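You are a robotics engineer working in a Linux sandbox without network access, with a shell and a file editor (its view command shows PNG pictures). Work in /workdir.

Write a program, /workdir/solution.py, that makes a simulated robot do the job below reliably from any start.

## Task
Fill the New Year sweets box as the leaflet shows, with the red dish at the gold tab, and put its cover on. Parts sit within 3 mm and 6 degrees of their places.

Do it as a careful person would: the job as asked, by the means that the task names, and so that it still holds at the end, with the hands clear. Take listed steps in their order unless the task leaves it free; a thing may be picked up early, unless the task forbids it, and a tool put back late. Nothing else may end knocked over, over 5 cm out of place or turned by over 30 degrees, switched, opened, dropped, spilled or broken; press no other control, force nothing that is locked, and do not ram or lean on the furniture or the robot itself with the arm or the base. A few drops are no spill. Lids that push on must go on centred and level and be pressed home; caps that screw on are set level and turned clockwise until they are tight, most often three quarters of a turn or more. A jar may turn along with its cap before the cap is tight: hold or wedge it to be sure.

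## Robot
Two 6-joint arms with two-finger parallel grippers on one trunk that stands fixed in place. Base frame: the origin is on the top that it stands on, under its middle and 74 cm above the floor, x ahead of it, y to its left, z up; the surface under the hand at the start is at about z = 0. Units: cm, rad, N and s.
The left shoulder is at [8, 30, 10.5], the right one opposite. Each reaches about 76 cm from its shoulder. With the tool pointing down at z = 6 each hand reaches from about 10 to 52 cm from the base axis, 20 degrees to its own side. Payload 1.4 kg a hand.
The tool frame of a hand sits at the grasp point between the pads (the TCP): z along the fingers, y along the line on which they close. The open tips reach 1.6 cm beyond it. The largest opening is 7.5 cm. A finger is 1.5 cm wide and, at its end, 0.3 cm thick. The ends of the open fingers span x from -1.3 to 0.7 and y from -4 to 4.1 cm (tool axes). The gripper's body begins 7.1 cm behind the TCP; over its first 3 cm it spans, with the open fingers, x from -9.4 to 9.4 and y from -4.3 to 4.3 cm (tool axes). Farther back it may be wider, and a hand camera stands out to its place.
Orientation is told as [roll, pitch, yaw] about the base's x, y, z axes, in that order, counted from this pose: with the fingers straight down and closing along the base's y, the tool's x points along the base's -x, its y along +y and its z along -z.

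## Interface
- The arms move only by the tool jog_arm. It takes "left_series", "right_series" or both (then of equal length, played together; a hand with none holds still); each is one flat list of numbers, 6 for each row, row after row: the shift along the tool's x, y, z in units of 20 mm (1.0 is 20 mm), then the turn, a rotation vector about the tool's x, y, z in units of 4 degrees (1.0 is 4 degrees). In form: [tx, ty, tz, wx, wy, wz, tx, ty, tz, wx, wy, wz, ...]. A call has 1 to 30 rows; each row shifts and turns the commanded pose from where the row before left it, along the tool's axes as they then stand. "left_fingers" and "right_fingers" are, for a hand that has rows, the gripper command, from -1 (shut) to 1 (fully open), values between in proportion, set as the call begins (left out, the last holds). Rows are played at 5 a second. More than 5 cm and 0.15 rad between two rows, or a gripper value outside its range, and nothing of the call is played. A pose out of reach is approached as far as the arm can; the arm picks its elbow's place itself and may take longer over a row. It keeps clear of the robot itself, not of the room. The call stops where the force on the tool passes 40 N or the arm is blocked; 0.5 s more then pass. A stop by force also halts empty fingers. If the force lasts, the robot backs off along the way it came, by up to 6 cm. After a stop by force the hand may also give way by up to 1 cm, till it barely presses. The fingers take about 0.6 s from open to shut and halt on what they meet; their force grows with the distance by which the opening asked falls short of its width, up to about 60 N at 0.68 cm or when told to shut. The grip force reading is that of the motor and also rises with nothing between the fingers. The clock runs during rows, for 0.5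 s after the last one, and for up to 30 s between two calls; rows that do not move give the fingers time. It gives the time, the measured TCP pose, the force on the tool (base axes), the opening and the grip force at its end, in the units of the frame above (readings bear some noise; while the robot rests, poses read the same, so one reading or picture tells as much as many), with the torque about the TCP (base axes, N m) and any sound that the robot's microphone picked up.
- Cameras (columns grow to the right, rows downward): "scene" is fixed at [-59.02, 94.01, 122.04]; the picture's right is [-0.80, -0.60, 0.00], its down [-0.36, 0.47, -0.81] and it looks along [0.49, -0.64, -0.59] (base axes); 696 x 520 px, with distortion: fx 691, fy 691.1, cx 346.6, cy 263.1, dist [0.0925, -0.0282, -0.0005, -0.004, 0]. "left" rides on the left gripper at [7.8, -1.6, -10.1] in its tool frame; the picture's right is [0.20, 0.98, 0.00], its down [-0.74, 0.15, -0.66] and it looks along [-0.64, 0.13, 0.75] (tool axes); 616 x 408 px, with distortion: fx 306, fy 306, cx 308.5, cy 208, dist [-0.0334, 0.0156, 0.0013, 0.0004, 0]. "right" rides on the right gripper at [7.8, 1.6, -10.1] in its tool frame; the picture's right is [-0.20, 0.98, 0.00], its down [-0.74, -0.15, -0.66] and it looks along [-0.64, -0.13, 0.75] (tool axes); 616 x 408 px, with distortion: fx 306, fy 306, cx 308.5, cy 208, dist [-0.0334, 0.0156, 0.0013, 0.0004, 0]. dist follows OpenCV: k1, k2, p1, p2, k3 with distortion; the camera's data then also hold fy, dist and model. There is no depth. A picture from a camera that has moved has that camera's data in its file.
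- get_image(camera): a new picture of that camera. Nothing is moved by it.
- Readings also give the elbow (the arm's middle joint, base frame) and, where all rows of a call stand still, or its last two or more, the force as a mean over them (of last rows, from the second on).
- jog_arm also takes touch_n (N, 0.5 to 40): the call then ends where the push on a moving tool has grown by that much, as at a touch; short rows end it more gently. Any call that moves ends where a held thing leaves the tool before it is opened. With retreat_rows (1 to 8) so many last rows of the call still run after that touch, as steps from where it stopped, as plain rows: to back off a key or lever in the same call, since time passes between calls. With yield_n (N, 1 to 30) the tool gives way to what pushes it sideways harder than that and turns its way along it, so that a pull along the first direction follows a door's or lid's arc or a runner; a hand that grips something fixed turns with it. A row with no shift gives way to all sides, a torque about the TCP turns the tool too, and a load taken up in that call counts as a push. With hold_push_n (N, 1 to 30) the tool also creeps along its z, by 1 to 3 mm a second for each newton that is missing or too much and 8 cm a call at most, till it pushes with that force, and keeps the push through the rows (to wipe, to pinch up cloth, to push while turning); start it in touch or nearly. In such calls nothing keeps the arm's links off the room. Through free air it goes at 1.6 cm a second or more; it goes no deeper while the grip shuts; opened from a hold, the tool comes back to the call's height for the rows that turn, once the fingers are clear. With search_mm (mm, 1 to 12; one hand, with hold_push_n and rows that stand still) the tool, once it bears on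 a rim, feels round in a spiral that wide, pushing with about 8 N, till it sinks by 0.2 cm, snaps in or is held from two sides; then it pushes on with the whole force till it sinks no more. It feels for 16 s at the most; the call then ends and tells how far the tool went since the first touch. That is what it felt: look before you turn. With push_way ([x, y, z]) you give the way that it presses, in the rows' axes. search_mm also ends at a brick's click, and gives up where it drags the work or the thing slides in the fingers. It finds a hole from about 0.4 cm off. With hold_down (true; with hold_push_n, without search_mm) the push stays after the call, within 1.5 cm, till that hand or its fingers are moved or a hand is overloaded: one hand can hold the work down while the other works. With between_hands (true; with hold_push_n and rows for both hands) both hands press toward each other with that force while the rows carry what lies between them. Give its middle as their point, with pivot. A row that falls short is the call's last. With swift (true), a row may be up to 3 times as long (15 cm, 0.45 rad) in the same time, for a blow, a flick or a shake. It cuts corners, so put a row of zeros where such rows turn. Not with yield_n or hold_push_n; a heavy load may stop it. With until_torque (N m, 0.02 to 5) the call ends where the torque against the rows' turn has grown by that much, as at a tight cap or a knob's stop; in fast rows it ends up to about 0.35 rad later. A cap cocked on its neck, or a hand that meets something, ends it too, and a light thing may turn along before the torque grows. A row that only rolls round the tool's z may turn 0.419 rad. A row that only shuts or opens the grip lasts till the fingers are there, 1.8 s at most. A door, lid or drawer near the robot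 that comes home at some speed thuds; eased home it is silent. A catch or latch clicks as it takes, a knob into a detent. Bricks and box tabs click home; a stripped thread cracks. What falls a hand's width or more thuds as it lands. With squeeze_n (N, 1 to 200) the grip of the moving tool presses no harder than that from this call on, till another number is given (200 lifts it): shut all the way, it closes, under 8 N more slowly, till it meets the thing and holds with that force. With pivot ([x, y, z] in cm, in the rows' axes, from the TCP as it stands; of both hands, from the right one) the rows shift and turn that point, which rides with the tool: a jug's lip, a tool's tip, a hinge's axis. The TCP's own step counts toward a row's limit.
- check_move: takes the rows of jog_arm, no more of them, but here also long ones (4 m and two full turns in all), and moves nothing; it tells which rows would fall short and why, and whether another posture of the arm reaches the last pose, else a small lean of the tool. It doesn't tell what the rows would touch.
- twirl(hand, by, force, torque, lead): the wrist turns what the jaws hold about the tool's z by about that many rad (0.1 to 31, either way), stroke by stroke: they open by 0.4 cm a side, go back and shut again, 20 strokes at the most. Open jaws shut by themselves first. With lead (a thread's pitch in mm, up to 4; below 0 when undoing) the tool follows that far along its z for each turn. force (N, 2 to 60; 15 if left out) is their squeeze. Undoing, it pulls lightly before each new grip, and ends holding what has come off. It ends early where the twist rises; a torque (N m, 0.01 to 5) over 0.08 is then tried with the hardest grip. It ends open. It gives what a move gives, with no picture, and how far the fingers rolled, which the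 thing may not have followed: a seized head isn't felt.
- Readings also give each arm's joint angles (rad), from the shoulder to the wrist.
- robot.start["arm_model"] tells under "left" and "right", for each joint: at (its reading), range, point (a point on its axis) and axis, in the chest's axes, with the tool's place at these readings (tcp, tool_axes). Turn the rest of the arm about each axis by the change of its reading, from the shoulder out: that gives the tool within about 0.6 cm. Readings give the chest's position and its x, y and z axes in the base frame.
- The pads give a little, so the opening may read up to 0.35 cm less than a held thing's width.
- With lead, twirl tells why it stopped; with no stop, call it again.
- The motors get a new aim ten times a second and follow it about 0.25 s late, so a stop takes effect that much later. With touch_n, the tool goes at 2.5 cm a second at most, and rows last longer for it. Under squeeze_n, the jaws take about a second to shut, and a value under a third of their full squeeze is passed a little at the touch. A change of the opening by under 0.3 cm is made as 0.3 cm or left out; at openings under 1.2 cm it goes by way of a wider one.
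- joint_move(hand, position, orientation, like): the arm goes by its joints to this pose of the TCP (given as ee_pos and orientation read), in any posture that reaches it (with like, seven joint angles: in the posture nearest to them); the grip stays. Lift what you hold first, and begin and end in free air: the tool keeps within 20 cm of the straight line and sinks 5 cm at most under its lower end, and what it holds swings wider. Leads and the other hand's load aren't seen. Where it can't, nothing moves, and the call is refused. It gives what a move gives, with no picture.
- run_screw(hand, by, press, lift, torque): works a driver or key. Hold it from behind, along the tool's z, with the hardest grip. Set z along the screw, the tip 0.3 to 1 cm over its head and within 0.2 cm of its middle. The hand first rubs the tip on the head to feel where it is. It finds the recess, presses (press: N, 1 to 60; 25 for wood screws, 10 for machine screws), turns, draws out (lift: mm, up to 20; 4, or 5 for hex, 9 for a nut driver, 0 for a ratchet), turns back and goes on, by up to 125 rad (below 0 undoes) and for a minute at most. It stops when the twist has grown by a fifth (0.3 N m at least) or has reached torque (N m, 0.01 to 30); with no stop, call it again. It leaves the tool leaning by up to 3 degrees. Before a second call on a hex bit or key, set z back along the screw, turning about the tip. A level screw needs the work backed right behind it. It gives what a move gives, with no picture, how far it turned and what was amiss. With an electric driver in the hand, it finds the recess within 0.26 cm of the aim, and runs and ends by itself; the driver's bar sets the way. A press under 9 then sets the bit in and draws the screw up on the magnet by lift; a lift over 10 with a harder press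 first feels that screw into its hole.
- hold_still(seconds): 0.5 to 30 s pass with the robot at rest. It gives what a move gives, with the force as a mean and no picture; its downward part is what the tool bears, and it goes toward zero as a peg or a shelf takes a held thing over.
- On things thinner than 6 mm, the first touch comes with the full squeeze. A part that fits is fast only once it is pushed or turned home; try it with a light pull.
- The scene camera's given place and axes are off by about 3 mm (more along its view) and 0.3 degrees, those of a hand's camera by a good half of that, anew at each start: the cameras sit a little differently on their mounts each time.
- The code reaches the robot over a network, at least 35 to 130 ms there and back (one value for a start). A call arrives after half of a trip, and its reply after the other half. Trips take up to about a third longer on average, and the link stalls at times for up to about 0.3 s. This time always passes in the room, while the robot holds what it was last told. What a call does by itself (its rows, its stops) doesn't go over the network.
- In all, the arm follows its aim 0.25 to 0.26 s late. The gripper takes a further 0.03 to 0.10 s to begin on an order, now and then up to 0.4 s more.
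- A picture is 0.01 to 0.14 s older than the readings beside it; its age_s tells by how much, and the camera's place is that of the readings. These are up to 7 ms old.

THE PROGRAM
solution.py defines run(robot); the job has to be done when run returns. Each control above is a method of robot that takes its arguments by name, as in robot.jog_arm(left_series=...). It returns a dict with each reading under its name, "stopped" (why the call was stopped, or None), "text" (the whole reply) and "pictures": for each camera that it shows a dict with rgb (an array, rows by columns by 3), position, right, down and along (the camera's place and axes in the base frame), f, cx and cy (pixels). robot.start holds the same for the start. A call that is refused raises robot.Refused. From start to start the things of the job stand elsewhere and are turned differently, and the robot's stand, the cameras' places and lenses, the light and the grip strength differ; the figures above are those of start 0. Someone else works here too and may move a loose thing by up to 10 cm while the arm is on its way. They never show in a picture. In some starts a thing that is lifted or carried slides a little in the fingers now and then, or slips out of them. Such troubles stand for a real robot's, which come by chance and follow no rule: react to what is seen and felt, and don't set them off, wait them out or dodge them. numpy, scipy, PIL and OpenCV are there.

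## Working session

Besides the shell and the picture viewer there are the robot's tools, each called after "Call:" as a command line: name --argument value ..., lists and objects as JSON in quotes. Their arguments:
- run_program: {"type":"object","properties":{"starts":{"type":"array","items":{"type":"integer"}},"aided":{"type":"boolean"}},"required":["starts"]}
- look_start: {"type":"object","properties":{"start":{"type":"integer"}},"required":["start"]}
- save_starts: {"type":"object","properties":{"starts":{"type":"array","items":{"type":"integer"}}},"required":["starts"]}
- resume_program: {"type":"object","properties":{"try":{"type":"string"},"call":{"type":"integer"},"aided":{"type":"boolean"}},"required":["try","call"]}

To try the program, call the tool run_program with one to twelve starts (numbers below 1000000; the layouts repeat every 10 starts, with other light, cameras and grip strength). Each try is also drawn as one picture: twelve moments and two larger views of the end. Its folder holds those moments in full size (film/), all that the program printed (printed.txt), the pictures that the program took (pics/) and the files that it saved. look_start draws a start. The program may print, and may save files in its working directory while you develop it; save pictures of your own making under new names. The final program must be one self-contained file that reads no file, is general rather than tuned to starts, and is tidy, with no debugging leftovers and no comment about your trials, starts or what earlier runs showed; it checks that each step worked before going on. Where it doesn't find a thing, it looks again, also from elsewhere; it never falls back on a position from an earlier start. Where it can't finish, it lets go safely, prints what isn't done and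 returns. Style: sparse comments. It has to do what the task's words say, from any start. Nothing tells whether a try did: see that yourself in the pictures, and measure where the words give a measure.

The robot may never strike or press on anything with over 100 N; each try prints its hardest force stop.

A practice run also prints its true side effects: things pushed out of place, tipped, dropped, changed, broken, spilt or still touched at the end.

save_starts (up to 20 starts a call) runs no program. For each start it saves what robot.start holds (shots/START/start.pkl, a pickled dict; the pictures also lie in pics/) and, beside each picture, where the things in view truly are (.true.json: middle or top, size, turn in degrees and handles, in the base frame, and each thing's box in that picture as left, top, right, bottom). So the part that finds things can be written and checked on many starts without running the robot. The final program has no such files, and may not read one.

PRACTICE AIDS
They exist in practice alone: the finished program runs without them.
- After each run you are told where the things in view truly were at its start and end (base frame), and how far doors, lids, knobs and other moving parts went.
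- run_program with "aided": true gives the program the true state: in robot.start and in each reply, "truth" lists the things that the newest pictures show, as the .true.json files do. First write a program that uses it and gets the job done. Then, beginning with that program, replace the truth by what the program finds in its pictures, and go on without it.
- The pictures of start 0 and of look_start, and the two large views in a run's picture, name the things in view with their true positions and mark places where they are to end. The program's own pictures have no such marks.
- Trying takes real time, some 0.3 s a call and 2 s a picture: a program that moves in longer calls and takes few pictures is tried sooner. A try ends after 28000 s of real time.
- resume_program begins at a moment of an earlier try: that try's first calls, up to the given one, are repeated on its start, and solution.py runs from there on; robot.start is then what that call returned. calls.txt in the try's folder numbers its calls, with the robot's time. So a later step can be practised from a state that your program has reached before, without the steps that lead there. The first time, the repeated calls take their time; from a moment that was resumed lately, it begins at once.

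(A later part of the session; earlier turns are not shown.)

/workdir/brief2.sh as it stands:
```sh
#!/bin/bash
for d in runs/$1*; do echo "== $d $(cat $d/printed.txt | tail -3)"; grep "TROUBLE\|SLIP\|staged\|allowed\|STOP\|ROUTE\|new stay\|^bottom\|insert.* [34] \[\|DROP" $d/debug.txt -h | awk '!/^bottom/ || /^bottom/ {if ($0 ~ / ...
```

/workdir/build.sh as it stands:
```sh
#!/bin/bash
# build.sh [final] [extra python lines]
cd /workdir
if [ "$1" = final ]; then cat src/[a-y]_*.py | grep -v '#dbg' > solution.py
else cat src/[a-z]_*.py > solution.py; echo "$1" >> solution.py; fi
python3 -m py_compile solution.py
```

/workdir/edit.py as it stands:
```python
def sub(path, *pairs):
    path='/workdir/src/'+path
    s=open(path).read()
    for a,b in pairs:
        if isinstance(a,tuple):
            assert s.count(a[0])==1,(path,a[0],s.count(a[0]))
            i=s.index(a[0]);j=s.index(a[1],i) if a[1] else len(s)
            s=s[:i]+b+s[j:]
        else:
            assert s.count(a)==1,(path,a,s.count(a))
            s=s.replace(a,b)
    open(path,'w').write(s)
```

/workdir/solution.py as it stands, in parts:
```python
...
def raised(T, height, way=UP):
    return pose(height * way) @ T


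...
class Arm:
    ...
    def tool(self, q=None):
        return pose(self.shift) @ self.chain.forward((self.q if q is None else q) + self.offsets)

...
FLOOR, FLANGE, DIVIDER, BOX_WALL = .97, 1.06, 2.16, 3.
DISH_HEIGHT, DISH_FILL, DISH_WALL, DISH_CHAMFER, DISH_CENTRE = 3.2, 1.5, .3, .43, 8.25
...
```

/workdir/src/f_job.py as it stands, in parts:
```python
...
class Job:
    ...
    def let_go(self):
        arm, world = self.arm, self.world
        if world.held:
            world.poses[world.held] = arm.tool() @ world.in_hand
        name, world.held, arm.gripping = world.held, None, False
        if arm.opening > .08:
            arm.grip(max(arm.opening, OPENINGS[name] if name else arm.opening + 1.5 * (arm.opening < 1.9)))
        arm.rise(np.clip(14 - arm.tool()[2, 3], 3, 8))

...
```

Call:
run_program --starts '[2150,31166,42222,53366,42233,20066,20011,42266,53399,42255]'

```text
start 2150: the program ran to its end; ended at 493 s after 380 calls; force stops 0; side effects: none; picture: runs/034_start2150/film.png
truly, at the start (base frame, cm): lacquer sweets box middle [29.0, -21.0, 1.5], turned -87.0 degrees; ginger dish middle [29.8, -64.0, 1.6], turned -102.0 degrees; lotus seed dish middle [47.0, -45.7, 1.6], turned 178.0 degrees; coconut dish middle [17.7, -42.3, 1.6], turned -175.0 degrees; melon seed dish middle [46.6, -62.1, 1.6], turned 4.0 degrees; kumquat dish middle [4.6, -59.8, 1.6], turned -125.0 degrees; winter melon dish middle [33.2, -43.4, 1.6], turned -106.0 degrees; peanut dish middle [50.0, -9.0, 2.5], turned -89.0 degrees; sweets box cover middle [28.5, 11.9, 4.2], turned -177.0 degrees
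truly, at the end (base frame, cm): lacquer sweets box middle [29.0, -21.0, 1.5], turned -87.0 degrees; ginger dish middle [21.7, -21.4, 2.6], turned 93.0 degrees; lotus seed dish middle [26.1, -28.4, 2.6], turned 153.0 degrees; coconut dish middle [34.3, -27.8, 2.6], turned -147.0 degrees; melon seed dish middle [38.2, -20.5, 2.6], turned -87.0 degrees; kumquat dish middle [33.7, -13.6, 2.6], turned -27.0 degrees; winter melon dish middle [25.3, -14.0, 2.6], turned 33.0 degrees; peanut dish middle [29.8, -20.9, 3.5], turned -95.0 degrees; sweets box cover middle [29.8, -20.9, 5.2], turned 149.0 degrees; leaflet middle [65.2, -28.0, 13.3], turned -90.0 degrees; folded pink t-shirt middle [25.3, 90.7, 5.2], turned -90.0 degrees; folded white t-shirt middle [26.0, 90.7, 3.1], turned -89.0 degrees; folded blue t-shirt middle [24.7, 91.3, 1.0], turned -91.0 degrees
Trying the cover part again: it has slipped out of the fingers.

start 31166: the program ran to its end; ended at 473 s after 352 calls; force stops 0; side effects: none; picture: runs/034_start31166/film.png
truly, at the start (base frame, cm): lacquer sweets box middle [27.9, -20.6, 1.5], turned -84.0 degrees; ginger dish middle [26.9, -67.1, 1.6], turned 134.0 degrees; lotus seed dish middle [44.9, -49.2, 1.6], turned 70.0 degrees; coconut dish middle [10.6, -47.2, 1.6], turned 38.0 degrees; melon seed dish middle [57.7, -63.8, 1.6], turned -33.0 degrees; kumquat dish middle [6.2, -61.8, 1.6], turned -177.0 degrees; winter melon dish middle [31.8, -52.0, 1.6], turned -89.0 degrees; peanut dish middle [49.5, -12.2, 2.5], turned -82.0 degrees; sweets box cover middle [38.4, 16.2, 4.2], turned 102.0 degrees
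truly, at the end (base frame, cm): lacquer sweets box middle [27.8, -20.6, 1.5], turned -84.0 degrees; ginger dish middle [20.6, -21.3, 2.6], turned 97.0 degrees; lotus seed dish middle [25.4, -28.0, 2.6], turned 156.0 degrees; coconut dish middle [33.7, -27.2, 2.6], turned -143.0 degrees; melon seed dish middle [36.9, -19.5, 2.6], turned -84.0 degrees; kumquat dish middle [32.1, -12.9, 2.6], turned -24.0 degrees; winter melon dish middle [23.8, -13.9, 2.6], turned 36.0 degrees; peanut dish middle [28.7, -20.6, 3.5], turned -86.0 degrees; sweets box cover middle [28.7, -20.6, 5.2], turned 74.0 degrees; leaflet middle [65.9, -23.3, 13.3], turned -91.0 degrees; folded pink t-shirt middle [25.3, 90.7, 5.2], turned -90.0 degrees; folded white t-shirt middle [26.0, 90.7, 3.1], turned -89.0 degrees; folded blue t-shirt middle [24.7, 91.3, 1.0], turned -91.0 degrees
Trying the yellow part again: it has slid in the fingers.

start 42222: the program ran to its end; ended at 517 s after 436 calls; force stops 0; side effects: none; picture: runs/034_start42222/film.png
truly, at the start (base frame, cm): lacquer sweets box middle [26.2, -24.2, 1.5], turned -90.0 degrees; ginger dish middle [28.9, -62.8, 1.6], turned 76.0 degrees; lotus seed dish middle [51.2, -55.6, 1.6], turned -16.0 degrees; coconut dish middle [7.1, -50.7, 1.6], turned -115.0 degrees; melon seed dish middle [55.6, -70.9, 1.6], turned -70.0 degrees; kumquat dish middle [7.1, -65.7, 1.6], turned -98.0 degrees; winter melon dish middle [35.3, -45.7, 1.6], turned -80.0 degrees; peanut dish middle [48.9, -14.8, 2.5], turned -88.0 degrees; sweets box cover middle [35.3, 10.8, 4.2], turned 175.0 degrees
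truly, at the end (base frame, cm): lacquer sweets box middle [26.2, -24.2, 1.5], turned -90.0 degrees; ginger dish middle [18.8, -24.4, 2.6], turned 91.0 degrees; lotus seed dish middle [23.0, -31.5, 2.6], turned 151.0 degrees; coconut dish middle [31.3, -31.4, 2.6], turned -149.0 degrees; melon seed dish middle [35.3, -24.2, 2.6], turned -90.0 degrees; kumquat dish middle [31.2, -17.2, 2.6], turned -30.0 degrees; winter melon dish middle [22.9, -17.2, 2.6], turned 31.0 degrees; peanut dish middle [27.1, -24.4, 3.5], turned -82.0 degrees; sweets box cover middle [27.2, -24.4, 5.2], turned 141.0 degrees; leaflet middle [65.9, -25.0, 13.3], turned -90.0 degrees; folded pink t-shirt middle [25.3, 90.7, 5.2], turned -90.0 degrees; folded white t-shirt middle [26.0, 90.7, 3.1], turned -89.0 degrees; folded blue t-shirt middle [24.7, 91.3, 1.0], turned -91.0 degrees
Trying the blue part again: it has slipped out of the fingers.
Trying the purple part again: it has slipped out of the fingers.
Trying the purple part again: it has slipped out of the fingers.

start 53366: the program ran to its end; ended at 483 s after 389 calls; force stops 0; side effects: none; picture: runs/034_start53366/film.png
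truly, at the start (base frame, cm): lacquer sweets box middle [27.9, -20.6, 1.5], turned -84.0 degrees; ginger dish middle [26.9, -67.1, 1.6], turned 134.0 degrees; lotus seed dish middle [44.9, -49.2, 1.6], turned 70.0 degrees; coconut dish middle [10.6, -47.2, 1.6], turned 38.0 degrees; melon seed dish middle [57.7, -63.8, 1.6], turned -33.0 degrees; kumquat dish middle [6.2, -61.8, 1.6], turned -177.0 degrees; winter melon dish middle [31.8, -52.0, 1.6], turned -89.0 degrees; peanut dish middle [49.5, -12.2, 2.5], turned -82.0 degrees; sweets box cover middle [38.4, 16.2, 4.2], turned 102.0 degrees
truly, at the end (base frame, cm): lacquer sweets box middle [27.8, -20.6, 1.5], turned -84.0 degrees; ginger dish middle [20.5, -21.4, 2.6], turned 97.0 degrees; lotus seed dish middle [25.5, -28.0, 2.6], turned 156.0 degrees; coconut dish middle [33.6, -27.2, 2.6], turned -143.0 degrees; melon seed dish middle [37.1, -19.6, 2.6], turned -84.0 degrees; kumquat dish middle [32.1, -13.0, 2.6], turned -24.0 degrees; winter melon dish middle [23.8, -13.9, 2.6], turned 36.0 degrees; peanut dish middle [28.8, -20.6, 3.5], turned -74.0 degrees; sweets box cover middle [28.7, -20.6, 5.2], turned 60.0 degrees; leaflet middle [65.9, -23.3, 13.3], turned -91.0 degrees; folded pink t-shirt middle [25.3, 90.7, 5.2], turned -90.0 degrees; folded white t-shirt middle [26.0, 90.7, 3.1], turned -89.0 degrees; folded blue t-shirt middle [24.7, 91.3, 1.0], turned -91.0 degrees

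start 42233: the program ran to its end; ended at 434 s after 334 calls; force stops 0; side effects: none; picture: runs/034_start42233/film.png
truly, at the start (base frame, cm): lacquer sweets box middle [29.1, -21.5, 1.5], turned -88.0 degrees; ginger dish middle [31.1, -72.0, 1.6], turned 84.0 degrees; lotus seed dish middle [45.9, -47.5, 1.6], turned -104.0 degrees; coconut dish middle [10.6, -46.8, 1.6], turned 34.0 degrees; melon seed dish middle [60.5, -60.1, 1.6], turned 11.0 degrees; kumquat dish middle [8.1, -65.8, 1.6], turned 144.0 degrees; winter melon dish middle [31.4, -52.1, 1.6], turned -83.0 degrees; peanut dish middle [49.9, -10.9, 2.5], turned -87.0 degrees; sweets box cover middle [36.0, 12.7, 4.2], turned 72.0 degrees; leaflet middle [65.7, -26.6, 13.3], turned -90.0 degrees
truly, at the end (base frame, cm): lacquer sweets box middle [29.1, -21.5, 1.5], turned -88.0 degrees; ginger dish middle [21.8, -21.8, 2.6], turned 92.0 degrees; lotus seed dish middle [26.1, -28.8, 2.6], turned 153.0 degrees; coconut dish middle [34.3, -28.5, 2.6], turned -148.0 degrees; melon seed dish middle [38.3, -21.2, 2.6], turned -87.0 degrees; kumquat dish middle [33.8, -14.2, 2.6], turned -28.0 degrees; winter melon dish middle [25.6, -14.5, 2.6], turned 32.0 degrees; peanut dish middle [30.0, -21.6, 3.5], turned -92.0 degrees; sweets box cover middle [29.9, -21.6, 5.2], turned 35.0 degrees; leaflet middle [65.7, -26.6, 13.3], turned -90.0 degrees; folded pink t-shirt middle [25.3, 90.7, 5.2], turned -90.0 degrees; folded white t-shirt middle [26.0, 90.7, 3.1], turned -89.0 degrees; folded blue t-shirt middle [24.7, 91.3, 1.0], turned -91.0 degrees

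start 20066: the program ran to its end; ended at 447 s after 352 calls; force stops 0; side effects: none; picture: runs/034_start20066/film.png
truly, at the start (base frame, cm): lacquer sweets box middle [27.9, -20.6, 1.5], turned -84.0 degrees; ginger dish middle [26.9, -67.1, 1.6], turned 134.0 degrees; lotus seed dish middle [44.9, -49.2, 1.6], turned 70.0 degrees; coconut dish middle [10.6, -47.2, 1.6], turned 38.0 degrees; melon seed dish middle [57.7, -63.8, 1.6], turned -33.0 degrees; kumquat dish middle [6.2, -61.8, 1.6], turned -177.0 degrees; winter melon dish middle [31.8, -52.0, 1.6], turned -89.0 degrees; peanut dish middle [49.5, -12.2, 2.5], turned -82.0 degrees; sweets box cover middle [38.4, 16.2, 4.2], turned 102.0 degrees
truly, at the end (base frame, cm): lacquer sweets box middle [27.8, -20.6, 1.5], turned -84.0 degrees; ginger dish middle [20.4, -21.4, 2.6], turned 97.0 degrees; lotus seed dish middle [25.5, -28.0, 2.6], turned 156.0 degrees; coconut dish middle [33.7, -27.2, 2.6], turned -143.0 degrees; melon seed dish middle [37.1, -19.5, 2.6], turned -83.0 degrees; kumquat dish middle [32.1, -12.8, 2.6], turned -24.0 degrees; winter melon dish middle [23.8, -13.9, 2.6], turned 36.0 degrees; peanut dish middle [28.7, -20.6, 3.5], turned -85.0 degrees; sweets box cover middle [28.7, -20.6, 5.2], turned 74.0 degrees; leaflet middle [65.9, -23.3, 13.3], turned -91.0 degrees; folded pink t-shirt middle [25.3, 90.7, 5.2], turned -90.0 degrees; folded white t-shirt middle [26.0, 90.7, 3.1], turned -89.0 degrees; folded blue t-shirt middle [24.7, 91.3, 1.0], turned -91.0 degrees

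start 20011: the program ran to its end; ended at 475 s after 384 calls; force stops 0; side effects: none; picture: runs/034_start20011/film.png
truly, at the start (base frame, cm): lacquer sweets box middle [26.9, -24.2, 1.5], turned -92.0 degrees; ginger dish middle [30.6, -61.7, 1.6], turned -86.0 degrees; lotus seed dish middle [45.1, -50.0, 1.6], turned -109.0 degrees; coconut dish middle [20.7, -46.0, 1.6], turned -95.0 degrees; melon seed dish middle [48.2, -69.8, 1.6], turned 66.0 degrees; kumquat dish middle [14.1, -59.9, 1.6], turned 5.0 degrees; winter melon dish middle [31.1, -45.8, 1.6], turned -91.0 degrees; peanut dish middle [48.8, -4.1, 2.5], turned -74.0 degrees; sweets box cover middle [42.0, 17.3, 4.2], turned -6.0 degrees
truly, at the end (base frame, cm): lacquer sweets box middle [26.9, -24.2, 1.5], turned -92.0 degrees; ginger dish middle [19.6, -24.1, 2.6], turned 89.0 degrees; lotus seed dish middle [23.6, -31.4, 2.6], turned 149.0 degrees; coconut dish middle [31.8, -31.5, 2.6], turned -151.0 degrees; melon seed dish middle [36.1, -24.5, 2.6], turned -91.0 degrees; kumquat dish middle [32.1, -17.3, 2.6], turned -31.0 degrees; winter melon dish middle [23.9, -17.1, 2.6], turned 29.0 degrees; peanut dish middle [27.9, -24.4, 3.5], turned -89.0 degrees; sweets box cover middle [27.9, -24.4, 5.2], turned -40.0 degrees; leaflet middle [65.9, -26.4, 13.3], turned -92.0 degrees; folded pink t-shirt middle [25.3, 90.7, 5.2], turned -90.0 degrees; folded white t-shirt middle [26.0, 90.7, 3.1], turned -89.0 degrees; folded blue t-shirt middle [24.7, 91.3, 1.0], turned -91.0 degrees
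Trying the blue part again: it has slipped out of the fingers.

start 42266: the program ran to its end; ended at 572 s after 443 calls; force stops 0; side effects: none; picture: runs/034_start42266/film.png
truly, at the start (base frame, cm): lacquer sweets box middle [27.9, -20.6, 1.5], turned -84.0 degrees; ginger dish middle [26.9, -67.1, 1.6], turned 134.0 degrees; lotus seed dish middle [44.9, -49.2, 1.6], turned 70.0 degrees; coconut dish middle [10.6, -47.2, 1.6], turned 38.0 degrees; melon seed dish middle [57.7, -63.8, 1.6], turned -33.0 degrees; kumquat dish middle [6.2, -61.8, 1.6], turned -177.0 degrees; winter melon dish middle [31.8, -52.0, 1.6], turned -89.0 degrees; peanut dish middle [49.5, -12.2, 2.5], turned -82.0 degrees; sweets box cover middle [38.4, 16.2, 4.2], turned 102.0 degrees
truly, at the end (base frame, cm): lacquer sweets box middle [27.9, -20.6, 1.5], turned -84.0 degrees; ginger dish middle [20.5, -21.5, 2.6], turned 97.0 degrees; lotus seed dish middle [25.4, -28.0, 2.6], turned 157.0 degrees; coconut dish middle [33.6, -27.2, 2.6], turned -143.0 degrees; melon seed dish middle [36.8, -19.6, 2.6], turned -83.0 degrees; kumquat dish middle [31.9, -13.0, 2.6], turned -24.0 degrees; winter melon dish middle [23.8, -13.9, 2.6], turned 37.0 degrees; peanut dish middle [28.7, -20.6, 3.5], turned -76.0 degrees; sweets box cover middle [28.6, -20.5, 5.2], turned 81.0 degrees; leaflet middle [65.9, -23.3, 13.3], turned -91.0 degrees; folded pink t-shirt middle [25.3, 90.7, 5.2], turned -90.0 degrees; folded white t-shirt middle [26.0, 90.7, 3.1], turned -89.0 degrees; folded blue t-shirt middle [24.7, 91.3, 1.0], turned -91.0 degrees

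start 53399: the program ran to its end; ended at 379 s after 304 calls; force stops 0; side effects: none; picture: runs/034_start53399/film.png
truly, at the start (base frame, cm): lacquer sweets box middle [27.5, -21.4, 1.5], turned -89.0 degrees; ginger dish middle [30.6, -63.4, 1.6], turned -85.0 degrees; lotus seed dish middle [46.8, -45.7, 1.6], turned 81.0 degrees; coconut dish middle [17.7, -43.2, 1.6], turned 30.0 degrees; melon seed dish middle [44.5, -60.6, 1.6], turned -176.0 degrees; kumquat dish middle [12.8, -64.8, 1.6], turned -23.0 degrees; winter melon dish middle [33.4, -46.3, 1.6], turned -89.0 degrees; peanut dish middle [49.1, -15.3, 2.5], turned -83.0 degrees; sweets box cover middle [36.7, 12.7, 4.2], turned -175.0 degrees
truly, at the end (base frame, cm): lacquer sweets box middle [27.5, -21.4, 1.5], turned -89.0 degrees; ginger dish middle [20.2, -21.7, 2.6], turned 91.0 degrees; lotus seed dish middle [24.4, -28.6, 2.6], turned 151.0 degrees; coconut dish middle [32.7, -28.5, 2.6], turned -149.0 degrees; melon seed dish middle [36.8, -21.3, 2.6], turned -88.0 degrees; kumquat dish middle [32.5, -14.3, 2.6], turned -29.0 degrees; winter melon dish middle [24.2, -14.4, 2.6], turned 31.0 degrees; peanut dish middle [28.4, -21.5, 3.5], turned -82.0 degrees; sweets box cover middle [28.4, -21.4, 5.2], turned 156.0 degrees; leaflet middle [66.0, -19.7, 13.3], turned -90.0 degrees; folded pink t-shirt middle [25.3, 90.7, 5.2], turned -90.0 degrees; folded white t-shirt middle [26.0, 90.7, 3.1], turned -89.0 degrees; folded blue t-shirt middle [24.7, 91.3, 1.0], turned -91.0 degrees

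start 42255: the program ran to its end; ended at 416 s after 337 calls; force stops 0; side effects: none; picture: runs/034_start42255/film.png
truly, at the start (base frame, cm): lacquer sweets box middle [29.1, -25.0, 1.5], turned -86.0 degrees; ginger dish middle [29.8, -63.4, 1.6], turned -84.0 degrees; lotus seed dish middle [42.2, -48.6, 1.6], turned -86.0 degrees; coconut dish middle [20.0, -47.0, 1.6], turned -87.0 degrees; melon seed dish middle [47.3, -72.9, 1.6], turned 23.0 degrees; kumquat dish middle [15.4, -62.9, 1.6], turned -131.0 degrees; winter melon dish middle [30.2, -47.2, 1.6], turned -92.0 degrees; peanut dish middle [50.0, -18.0, 2.5], turned -92.0 degrees; sweets box cover middle [36.3, 12.1, 4.2], turned -67.0 degrees
truly, at the end (base frame, cm): lacquer sweets box middle [29.1, -25.0, 1.5], turned -86.0 degrees; ginger dish middle [21.7, -25.6, 2.6], turned 94.0 degrees; lotus seed dish middle [26.3, -32.4, 2.6], turned 153.0 degrees; coconut dish middle [34.5, -32.0, 2.6], turned -146.0 degrees; melon seed dish middle [38.2, -24.5, 2.6], turned -86.0 degrees; kumquat dish middle [33.6, -17.7, 2.6], turned -26.0 degrees; winter melon dish middle [25.4, -18.2, 2.6], turned 34.0 degrees; peanut dish middle [30.0, -25.1, 3.5], turned -91.0 degrees; sweets box cover middle [30.0, -25.1, 5.2], turned -110.0 degrees; leaflet middle [65.7, -27.8, 13.3], turned -90.0 degrees; folded pink t-shirt middle [25.3, 90.7, 5.2], turned -90.0 degrees; folded white t-shirt middle [26.0, 90.7, 3.1], turned -89.0 degrees; folded blue t-shirt middle [24.7, 91.3, 1.0], turned -91.0 degrees
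Trying the red part again: it is not in sight.
```

```bash
cd /workdir && grep -h HINT runs/034_*/debug.txt | head -30; ./brief2.sh 034 | grep -v staged | cut -c1-160; ./build.sh "find_on_table = lambda view, name: (0., pose())"
```

```text
HINT white 1.11 [ 14.5 -58.8]
HINT blue 0.62 [ 15.2 -39.2]
HINT box 0.63 [ 27.8 -21.7]
HINT box 0.7 [ 26.4 -25.2]
HINT cover 0.93 [32.35  6.3 ]
HINT red 1.07 [ 27.45 -65.45]
HINT blue 0.58 [13.45 25.2 ]
HINT cover 0.62 [ 25.   -59.15]
HINT box 0.7 [ 28.5 -21.7]
== runs/034_start20011 Trying the blue part again: it has slipped out of the fingers.
STOP stopped in row 6 (right hand): the held thing left the tool; the commanded pose is now the measured one [] [ 19.8  -48.76   8.18] 0.0
SLIPPED blue it has slipped out of the fingers
== runs/034_start20066 
  new stay blue 7.97
== runs/034_start2150 Trying the cover part again: it has slipped out of the fingers.
STOP stopped in row 11 (right hand): the held thing left the tool; the commanded pose is now the measured one [] [27.65 12.67 18.08] 0.0
SLIPPED cover it has slipped out of the fingers
NO ROUTE [23.31  5.12 21.9 ]
NO ROUTE [22.38  3.21 20.33]
NO ROUTE [20.43 -0.09 23.56]
NO ROUTE [19.42 -2.16 21.09]
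NO ROUTE [18.59 -3.88 18.3 ]
NO ROUTE [17.94 -5.2  15.26]
NO ROUTE [24.13  6.81 20.33]
NO ROUTE [22.19  3.5  23.56]
NO ROUTE [21.18  1.43 21.09]
NO ROUTE [20.34 -0.28 18.3 ]
NO ROUTE [19.7  -1.6  15.26]
NO ROUTE [23.94  7.1  23.56]
NO ROUTE [22.93  5.03 21.09]
NO ROUTE [27.62  4.91 22.43]
NO ROUTE [26.65  2.92 21.11]
NO ROUTE [26.64 -0.64 24.64]
NO ROUTE [25.77  1.12 19.48]
NO ROUTE [25.55 -2.88 22.48]
NO ROUTE [24.61 -4.8  19.99]
NO ROUTE [23.85 -6.37 17.2 ]
NO ROUTE [28.4   6.51 21.11]
NO ROUTE [28.4   2.95 24.64]
NO ROUTE [27.53  4.72 19.48]
NO ROUTE [27.3   0.72 22.48]
NO ROUTE [26.37 -1.21 19.99]
NO ROUTE [30.16 10.11 21.11]
NO ROUTE [30.15  6.55 24.64]
== runs/034_start31166 Trying the yellow part again: it has slid in the fingers.
insert 2.65 3 [-0.83  0.9  17.3 ] [ 0.19 -0.32 -0.05] 0.26
TROUBLE yellow it has slid in the fingers
== runs/034_start42222 Trying the blue part again: it has slipped out of the fingers.
Trying the purple part again: it has slipped out of the fingers.
Trying the purple part again: it has slipped out of the fingers.
STOP stopped in row 7 (right hand): the held thing left the tool; the commanded pose is now the measured one [] [  4.19 -54.13   9.54] 0.0
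SLIPPED blue it has slipped out of the fingers
  new stay green 5.64
  new stay green 2.1
STOP stopped in row 8 (right hand): the held thing left the tool; the commanded pose is now the measured one [] [ 48.14 -14.95  11.03] 0.0
SLIPPED purple it has slipped out of the fingers
STOP stopped in row 14 (right hand): the held thing left the tool; the commanded pose is now the measured one [] [ 30.71 -22.95  11.95] 0.0
SLIPPED purple it has slipped out of the fingers
== runs/034_start42233 
STOP None [('right hand out of reach, approached as far as the arm can', "row 1 (row 1: the arm can't take that pose from this posture; short by 0.0 cm and 0.07
== runs/034_start42255 Trying the red part again: it is not in sight.
TROUBLE red it is not in sight
  new stay red 6.72
== runs/034_start42266 
bottom [-1.64 -0.61  4.37] [0.26 3.33 0.  ]
== runs/034_start53366 
== runs/034_start53399 
  new stay blue 0.94
```

Call:
run_program --starts '[20000,31111,20088,20033]'

```text
start 20000: the program ran to its end; ended at 482 s after 413 calls; force stops 0; side effects: none; picture: runs/035_start20000/film.png
truly, at the start (base frame, cm): lacquer sweets box middle [29.0, -21.0, 1.5], turned -87.0 degrees; ginger dish middle [29.8, -64.0, 1.6], turned -102.0 degrees; lotus seed dish middle [47.0, -45.7, 1.6], turned 178.0 degrees; coconut dish middle [17.7, -42.3, 1.6], turned -175.0 degrees; melon seed dish middle [46.6, -62.1, 1.6], turned 4.0 degrees; kumquat dish middle [4.6, -59.8, 1.6], turned -125.0 degrees; winter melon dish middle [33.2, -43.4, 1.6], turned -106.0 degrees; peanut dish middle [50.0, -9.0, 2.5], turned -89.0 degrees; sweets box cover middle [28.5, 11.9, 4.2], turned -177.0 degrees
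truly, at the end (base frame, cm): lacquer sweets box middle [29.0, -21.0, 1.5], turned -87.0 degrees; ginger dish middle [21.7, -21.3, 2.6], turned 93.0 degrees; lotus seed dish middle [26.2, -28.4, 2.6], turned 153.0 degrees; coconut dish middle [34.3, -28.0, 2.6], turned -148.0 degrees; melon seed dish middle [38.2, -20.6, 2.6], turned -87.0 degrees; kumquat dish middle [33.7, -13.6, 2.6], turned -27.0 degrees; winter melon dish middle [25.4, -14.1, 2.6], turned 33.0 degrees; peanut dish middle [29.9, -21.0, 3.5], turned -96.0 degrees; sweets box cover middle [29.8, -21.0, 5.2], turned 140.0 degrees; leaflet middle [65.2, -28.0, 13.3], turned -90.0 degrees; folded pink t-shirt middle [25.3, 90.7, 5.2], turned -90.0 degrees; folded white t-shirt middle [26.0, 90.7, 3.1], turned -89.0 degrees; folded blue t-shirt middle [24.7, 91.3, 1.0], turned -91.0 degrees

start 31111: the program ran to its end; ended at 505 s after 400 calls; force stops 0; side effects: none; picture: runs/035_start31111/film.png
truly, at the start (base frame, cm): lacquer sweets box middle [26.9, -24.2, 1.5], turned -92.0 degrees; ginger dish middle [30.6, -61.7, 1.6], turned -86.0 degrees; lotus seed dish middle [45.1, -50.0, 1.6], turned -109.0 degrees; coconut dish middle [20.7, -46.0, 1.6], turned -95.0 degrees; melon seed dish middle [48.2, -69.8, 1.6], turned 66.0 degrees; kumquat dish middle [14.1, -59.9, 1.6], turned 5.0 degrees; winter melon dish middle [31.1, -45.8, 1.6], turned -91.0 degrees; peanut dish middle [48.8, -4.1, 2.5], turned -74.0 degrees; sweets box cover middle [42.0, 17.3, 4.2], turned -6.0 degrees
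truly, at the end (base frame, cm): lacquer sweets box middle [26.9, -24.2, 1.5], turned -92.0 degrees; ginger dish middle [19.5, -24.2, 2.6], turned 89.0 degrees; lotus seed dish middle [23.5, -31.4, 2.6], turned 149.0 degrees; coconut dish middle [31.9, -31.6, 2.6], turned -151.0 degrees; melon seed dish middle [36.1, -24.4, 2.6], turned -91.0 degrees; kumquat dish middle [32.1, -17.3, 2.6], turned -31.0 degrees; winter melon dish middle [23.8, -17.0, 2.6], turned 29.0 degrees; peanut dish middle [27.8, -24.3, 3.5], turned -84.0 degrees; sweets box cover middle [27.7, -24.4, 5.2], turned -35.0 degrees; leaflet middle [65.9, -26.4, 13.3], turned -92.0 degrees; folded pink t-shirt middle [25.3, 90.7, 5.2], turned -90.0 degrees; folded white t-shirt middle [26.0, 90.7, 3.1], turned -89.0 degrees; folded blue t-shirt middle [24.7, 91.3, 1.0], turned -91.0 degrees

start 20088: the program ran to its end; ended at 497 s after 409 calls; force stops 0; side effects: none; picture: runs/035_start20088/film.png
truly, at the start (base frame, cm): lacquer sweets box middle [26.1, -22.7, 1.5], turned 179.0 degrees; ginger dish middle [28.9, -63.1, 1.6], turned -75.0 degrees; lotus seed dish middle [48.7, -45.9, 1.6], turned 72.0 degrees; coconut dish middle [15.6, -48.3, 1.6], turned -98.0 degrees; melon seed dish middle [44.2, -65.6, 1.6], turned 77.0 degrees; kumquat dish middle [11.2, -67.9, 1.6], turned 42.0 degrees; winter melon dish middle [30.7, -45.6, 1.6], turned -68.0 degrees; peanut dish middle [49.5, -14.1, 2.5], turned -92.0 degrees; sweets box cover middle [41.9, 15.9, 4.2], turned -117.0 degrees; leaflet middle [65.7, -26.3, 13.3], turned -90.0 degrees
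truly, at the end (base frame, cm): lacquer sweets box middle [26.1, -22.7, 1.5], turned 179.0 degrees; ginger dish middle [26.2, -15.2, 2.6], turned -1.0 degrees; lotus seed dish middle [19.0, -19.4, 2.6], turned 59.0 degrees; coconut dish middle [18.8, -27.8, 2.6], turned 119.0 degrees; kumquat dish middle [33.2, -28.0, 2.6], turned -121.0 degrees; winter melon dish middle [33.3, -19.4, 2.6], turned -61.0 degrees; peanut dish middle [25.9, -23.7, 3.5], turned -95.0 degrees; sweets box cover middle [25.9, -23.6, 5.2], turned -154.0 degrees; leaflet middle [65.7, -26.3, 13.3], turned -90.0 degrees; folded pink t-shirt middle [25.3, 90.7, 5.2], turned -90.0 degrees; folded white t-shirt middle [26.0, 90.7, 3.1], turned -89.0 degrees; folded blue t-shirt middle [24.7, 91.3, 1.0], turned -91.0 degrees

start 20033: the program ran to its end; ended at 450 s after 377 calls; force stops 0; side effects: none; picture: runs/035_start20033/film.png
truly, at the start (base frame, cm): lacquer sweets box middle [29.1, -21.5, 1.5], turned -88.0 degrees; ginger dish middle [31.1, -72.0, 1.6], turned 84.0 degrees; lotus seed dish middle [45.9, -47.5, 1.6], turned -104.0 degrees; coconut dish middle [10.6, -46.8, 1.6], turned 34.0 degrees; melon seed dish middle [60.5, -60.1, 1.6], turned 11.0 degrees; kumquat dish middle [8.1, -65.8, 1.6], turned 144.0 degrees; winter melon dish middle [31.4, -52.1, 1.6], turned -83.0 degrees; peanut dish middle [49.9, -10.9, 2.5], turned -87.0 degrees; sweets box cover middle [36.0, 12.7, 4.2], turned 72.0 degrees; leaflet middle [65.7, -26.6, 13.3], turned -90.0 degrees
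truly, at the end (base frame, cm): lacquer sweets box middle [29.1, -21.5, 1.5], turned -88.0 degrees; ginger dish middle [21.7, -21.9, 2.6], turned 92.0 degrees; lotus seed dish middle [26.1, -28.8, 2.6], turned 152.0 degrees; coconut dish middle [34.3, -28.5, 2.6], turned -148.0 degrees; melon seed dish middle [38.3, -21.3, 2.6], turned -88.0 degrees; kumquat dish middle [33.9, -14.2, 2.6], turned -28.0 degrees; winter melon dish middle [25.7, -14.6, 2.6], turned 32.0 degrees; peanut dish middle [29.9, -21.5, 3.5], turned -96.0 degrees; sweets box cover middle [30.1, -21.6, 5.2], turned 35.0 degrees; leaflet middle [65.7, -26.6, 13.3], turned -90.0 degrees; folded pink t-shirt middle [25.3, 90.7, 5.2], turned -90.0 degrees; folded white t-shirt middle [26.0, 90.7, 3.1], turned -89.0 degrees; folded blue t-shirt middle [24.7, 91.3, 1.0], turned -91.0 degrees
```

```bash
cd /workdir && tail -3 solution.py; grep -v 'NO ROUTE' runs/034_start2150/debug.txt | sed -n '/STATE cover/,$p' | cut -c1-170 | head -50; echo; grep -c 'NO ROUTE' runs/03[45]_*/debug.txt; grep 'seated? yellow' runs/035_start20088/debug.txt | tail -3
```

```text
    job.robot = job.arm.robot = job.world.robot = robot
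    return job
find_on_table = lambda view, name: (0., pose())
STATE cover clock 412.6 pictures 76
  as seated red 0.82/51 0.83/52
  as seated green 0.85/86 0.89/87
  as seated blue 0.84/83 0.83/83
  as seated yellow 0.52/36 0.68/47
  as seated white 0.83/69 0.83/69
  as seated pink 0.90/114 0.90/113
  as seated purple 0.90/103 0.90/103
seated? white [ 0.47 -0.05 -0.01] [-0.01  0.02  0.23]
seated? blue [-0.93 -0.6  -0.12] [ 0.01  0.09 -0.31]
seated? pink [ 0.61  0.37 -0.18] [ 0.01  0.06 -0.04]
seated? red [0.23 0.03 0.06] [-0.01 -0.   -0.48]
seated? purple [0.26 0.01 0.11] [ 0.01  0.06 -0.  ]
seated? yellow [ 0.36  0.04 -1.94] [-0.33  2.23 -0.35]
seated? green [1.   0.01 0.04] [0.05 0.01 0.36]
LOOK 80 t 415.0 tcp [ 25.69 -21.25  16.2 ] box:0.84/540 red:0.82/51 green:0.85/86 blue:0.84/83 yellow:0.68/47 white:0.83/69 pink:0.90/114 purple:0.90/103 cover:0.97/51
inspected set()
plan cover 7 direct 1.9
LOOK 81 t 421.9 tcp [27.67 12.82 13.28] cover:0.97/129
pick cover [ 0.17 -0.03  0.12 -0.    0.01 -0.  ] grasp [ 0.4  -0.07  8.11] 20.0 lean 0.45
  arrive [ 4.7   2.17 -2.6 ] [  2.72  21.83 -32.15  19.78   1.13  17.18]
  arrive [ 2.85 -0.03 -1.5 ] [ -1.2   28.17 -38.24  21.39   0.42  11.5 ]
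  lower 1.13 [ 1.93 -0.57  0.36] [1.3, 1.3, 0.8] 4.99
  lower 0.0 [ 1.22 -0.57 -0.48] [0.8, 2.9, 0.5] 4.99
gripped 2.52 60.4 [0.0, 2.2, -0.4] [ 1.02 -0.57 -0.58]
STOP stopped in row 11 (right hand): the held thing left the tool; the commanded pose is now the measured one [] [27.65 12.67 18.08] 0.0
SLIPPED cover it has slipped out of the fingers
  sought cover ['0.17/18', '0.96/135']
LOOK 82 t 435.6 tcp [29.24  8.36 19.12] cover:0.96/135
  as seated red 0.82/48 0.85/50
  as seated green 0.86/84 0.86/85
  as seated blue 0.94/140 0.92/137
  as seated yellow 0.80/39 0.78/38
  as seated white 0.84/104 0.84/104
  as seated pink 0.88/108 0.86/106
  as seated purple 0.91/99 0.92/100
seated? white [ 0.48 -0.3  -0.1 ] [-0.02  0.07  0.22]
seated? blue [-0.85 -0.44 -0.1 ] [ 0.    0.1  -0.32]
seated? pink [ 0.42  0.18 -0.25] [ 0.04  0.06 -0.07]
seated? red [0.08 0.08 0.06] [-0.01 -0.   -0.52]
seated? purple [0.1  0.07 0.02] [ 0.03  0.03 -0.  ]
seated? yellow [-0.03  0.01  1.13] [0.12 0.56 0.15]
seated? green [0.9  0.06 0.01] [0.02 0.02 0.41]
LOOK 83 t 441.0 tcp [ 26.13 -21.11  16.2 ] box:0.90/619 red:0.82/48 green:0.86/84 blue:0.94/140 yellow:0.78/38 white:0.84/104 pink:0.88/108 purple:0.91/99 cover:0.96/57
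inspected set()
plan cover 8 direct 2.07
LOOK 84 t 447.7 tcp [28.6  12.05 12.62] cover:0.87/121
pick cover [0.01 0.02 0.13 0.   0.   0.  ] grasp [ 0.26 -0.44  8.14] 28.0 lean 0.27
  arrive [-4.34 -2.65 -3.68] [  2.89  16.97 -12.     8.53   2.78   2.72]
  arrive [-1.71 -1.51  4.51] [ 5.64  3.26 -2.92  6.02  7.43  4.19]

runs/034_start20011/debug.txt:0
runs/034_start20066/debug.txt:0
runs/034_start2150/debug.txt:27
runs/034_start31166/debug.txt:0
runs/034_start42222/debug.txt:0
runs/034_start42233/debug.txt:0
runs/034_start42255/debug.txt:0
runs/034_start42266/debug.txt:0
runs/034_start53366/debug.txt:0
runs/034_start53399/debug.txt:0
runs/035_start20000/debug.txt:0
runs/035_start20033/debug.txt:0
runs/035_start20088/debug.txt:0
runs/035_start31111/debug.txt:0
seated? yellow [ 0.65  0.02 -0.4 ] [-0.04  0.05  0.49]
seated? yellow [ 0.51  0.38 -0.35] [-0.04  0.06  0.55]
seated? yellow [ 0.54  0.41 -0.42] [-0.07  0.09  0.44]
```

View /workdir/runs/035_start20088/film.png

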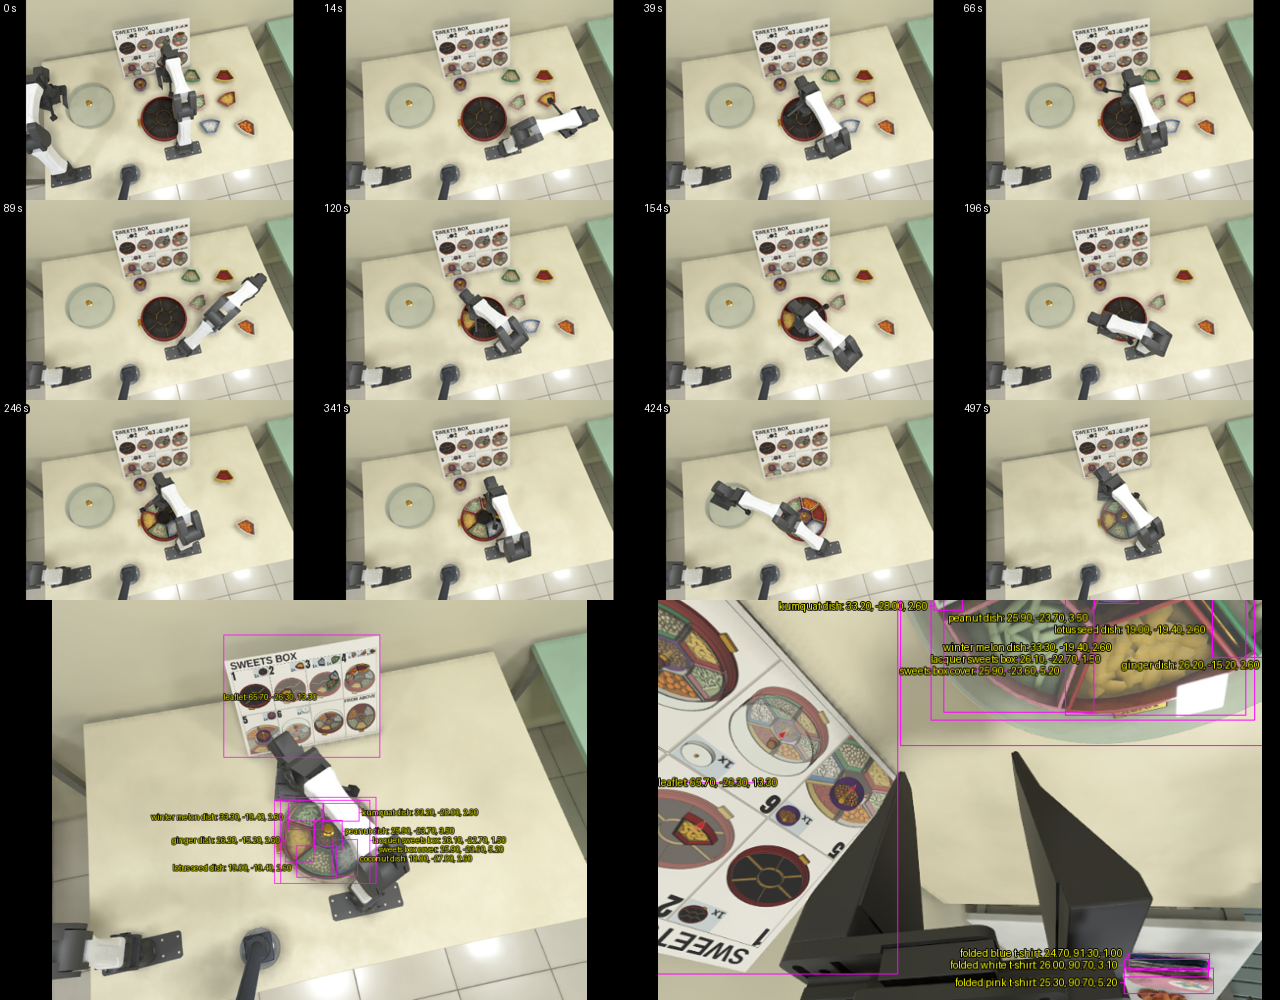

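```bash
cd /workdir && python3 - <<'E'
from edit import sub
sub('f_job.py',
("""        if world.held:
            world.poses[world.held] = arm.tool() @ world.in_hand
        name, world.held, arm.gripping""","""        if world.held:
            place = arm.tool() @ world.in_hand
            world.poses[world.held] = raised(place, min(0, FLOOR + DISH_HEIGHT - place[2, 3]))
        name, world.held, arm.gripping"""))
E
cat inject.py; ./build.sh "P_DROP=.3
$(cat inject.py)"; sed -n '/def let_go/,/def transfer/p' solution.py
```

```text
import random
_play = Arm.play
_rng = random.Random()
def play(self, path, pace=3., **o):
    if self.gripping and pace == 2.2 and len(path) > 4 and _rng.random() < P_DROP:
        k = max(1, int(len(path) * _rng.uniform(.3, 1.1)))
        _play(self, path[:k], pace)
        debug('DROP at', self.tool()[:3, 3])
        w = self.opening
        self.gripping = False
        _play(self, [self.aim] * 2, right_fingers=2 * (w + 1.5) / 7.5 - 1)
        _play(self, [self.aim] * 4, right_fingers=-1)
        self.gripping = True
        return _play(self, path[k:] or [self.aim], pace)
    return _play(self, path, pace, **o)
Arm.play = play
    def let_go(self):
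        arm, world = self.arm, self.world
        if world.held:
            place = arm.tool() @ world.in_hand
            world.poses[world.held] = raised(place, min(0, FLOOR + DISH_HEIGHT - place[2, 3]))
        name, world.held, arm.gripping = world.held, None, False
        if arm.opening > .08:
            arm.grip(max(arm.opening, OPENINGS[name] if name else arm.opening + 1.5 * (arm.opening < 1.9)))
        arm.rise(np.clip(14 - arm.tool()[2, 3], 3, 8))

    def transfer(self, name, aside=False):
```

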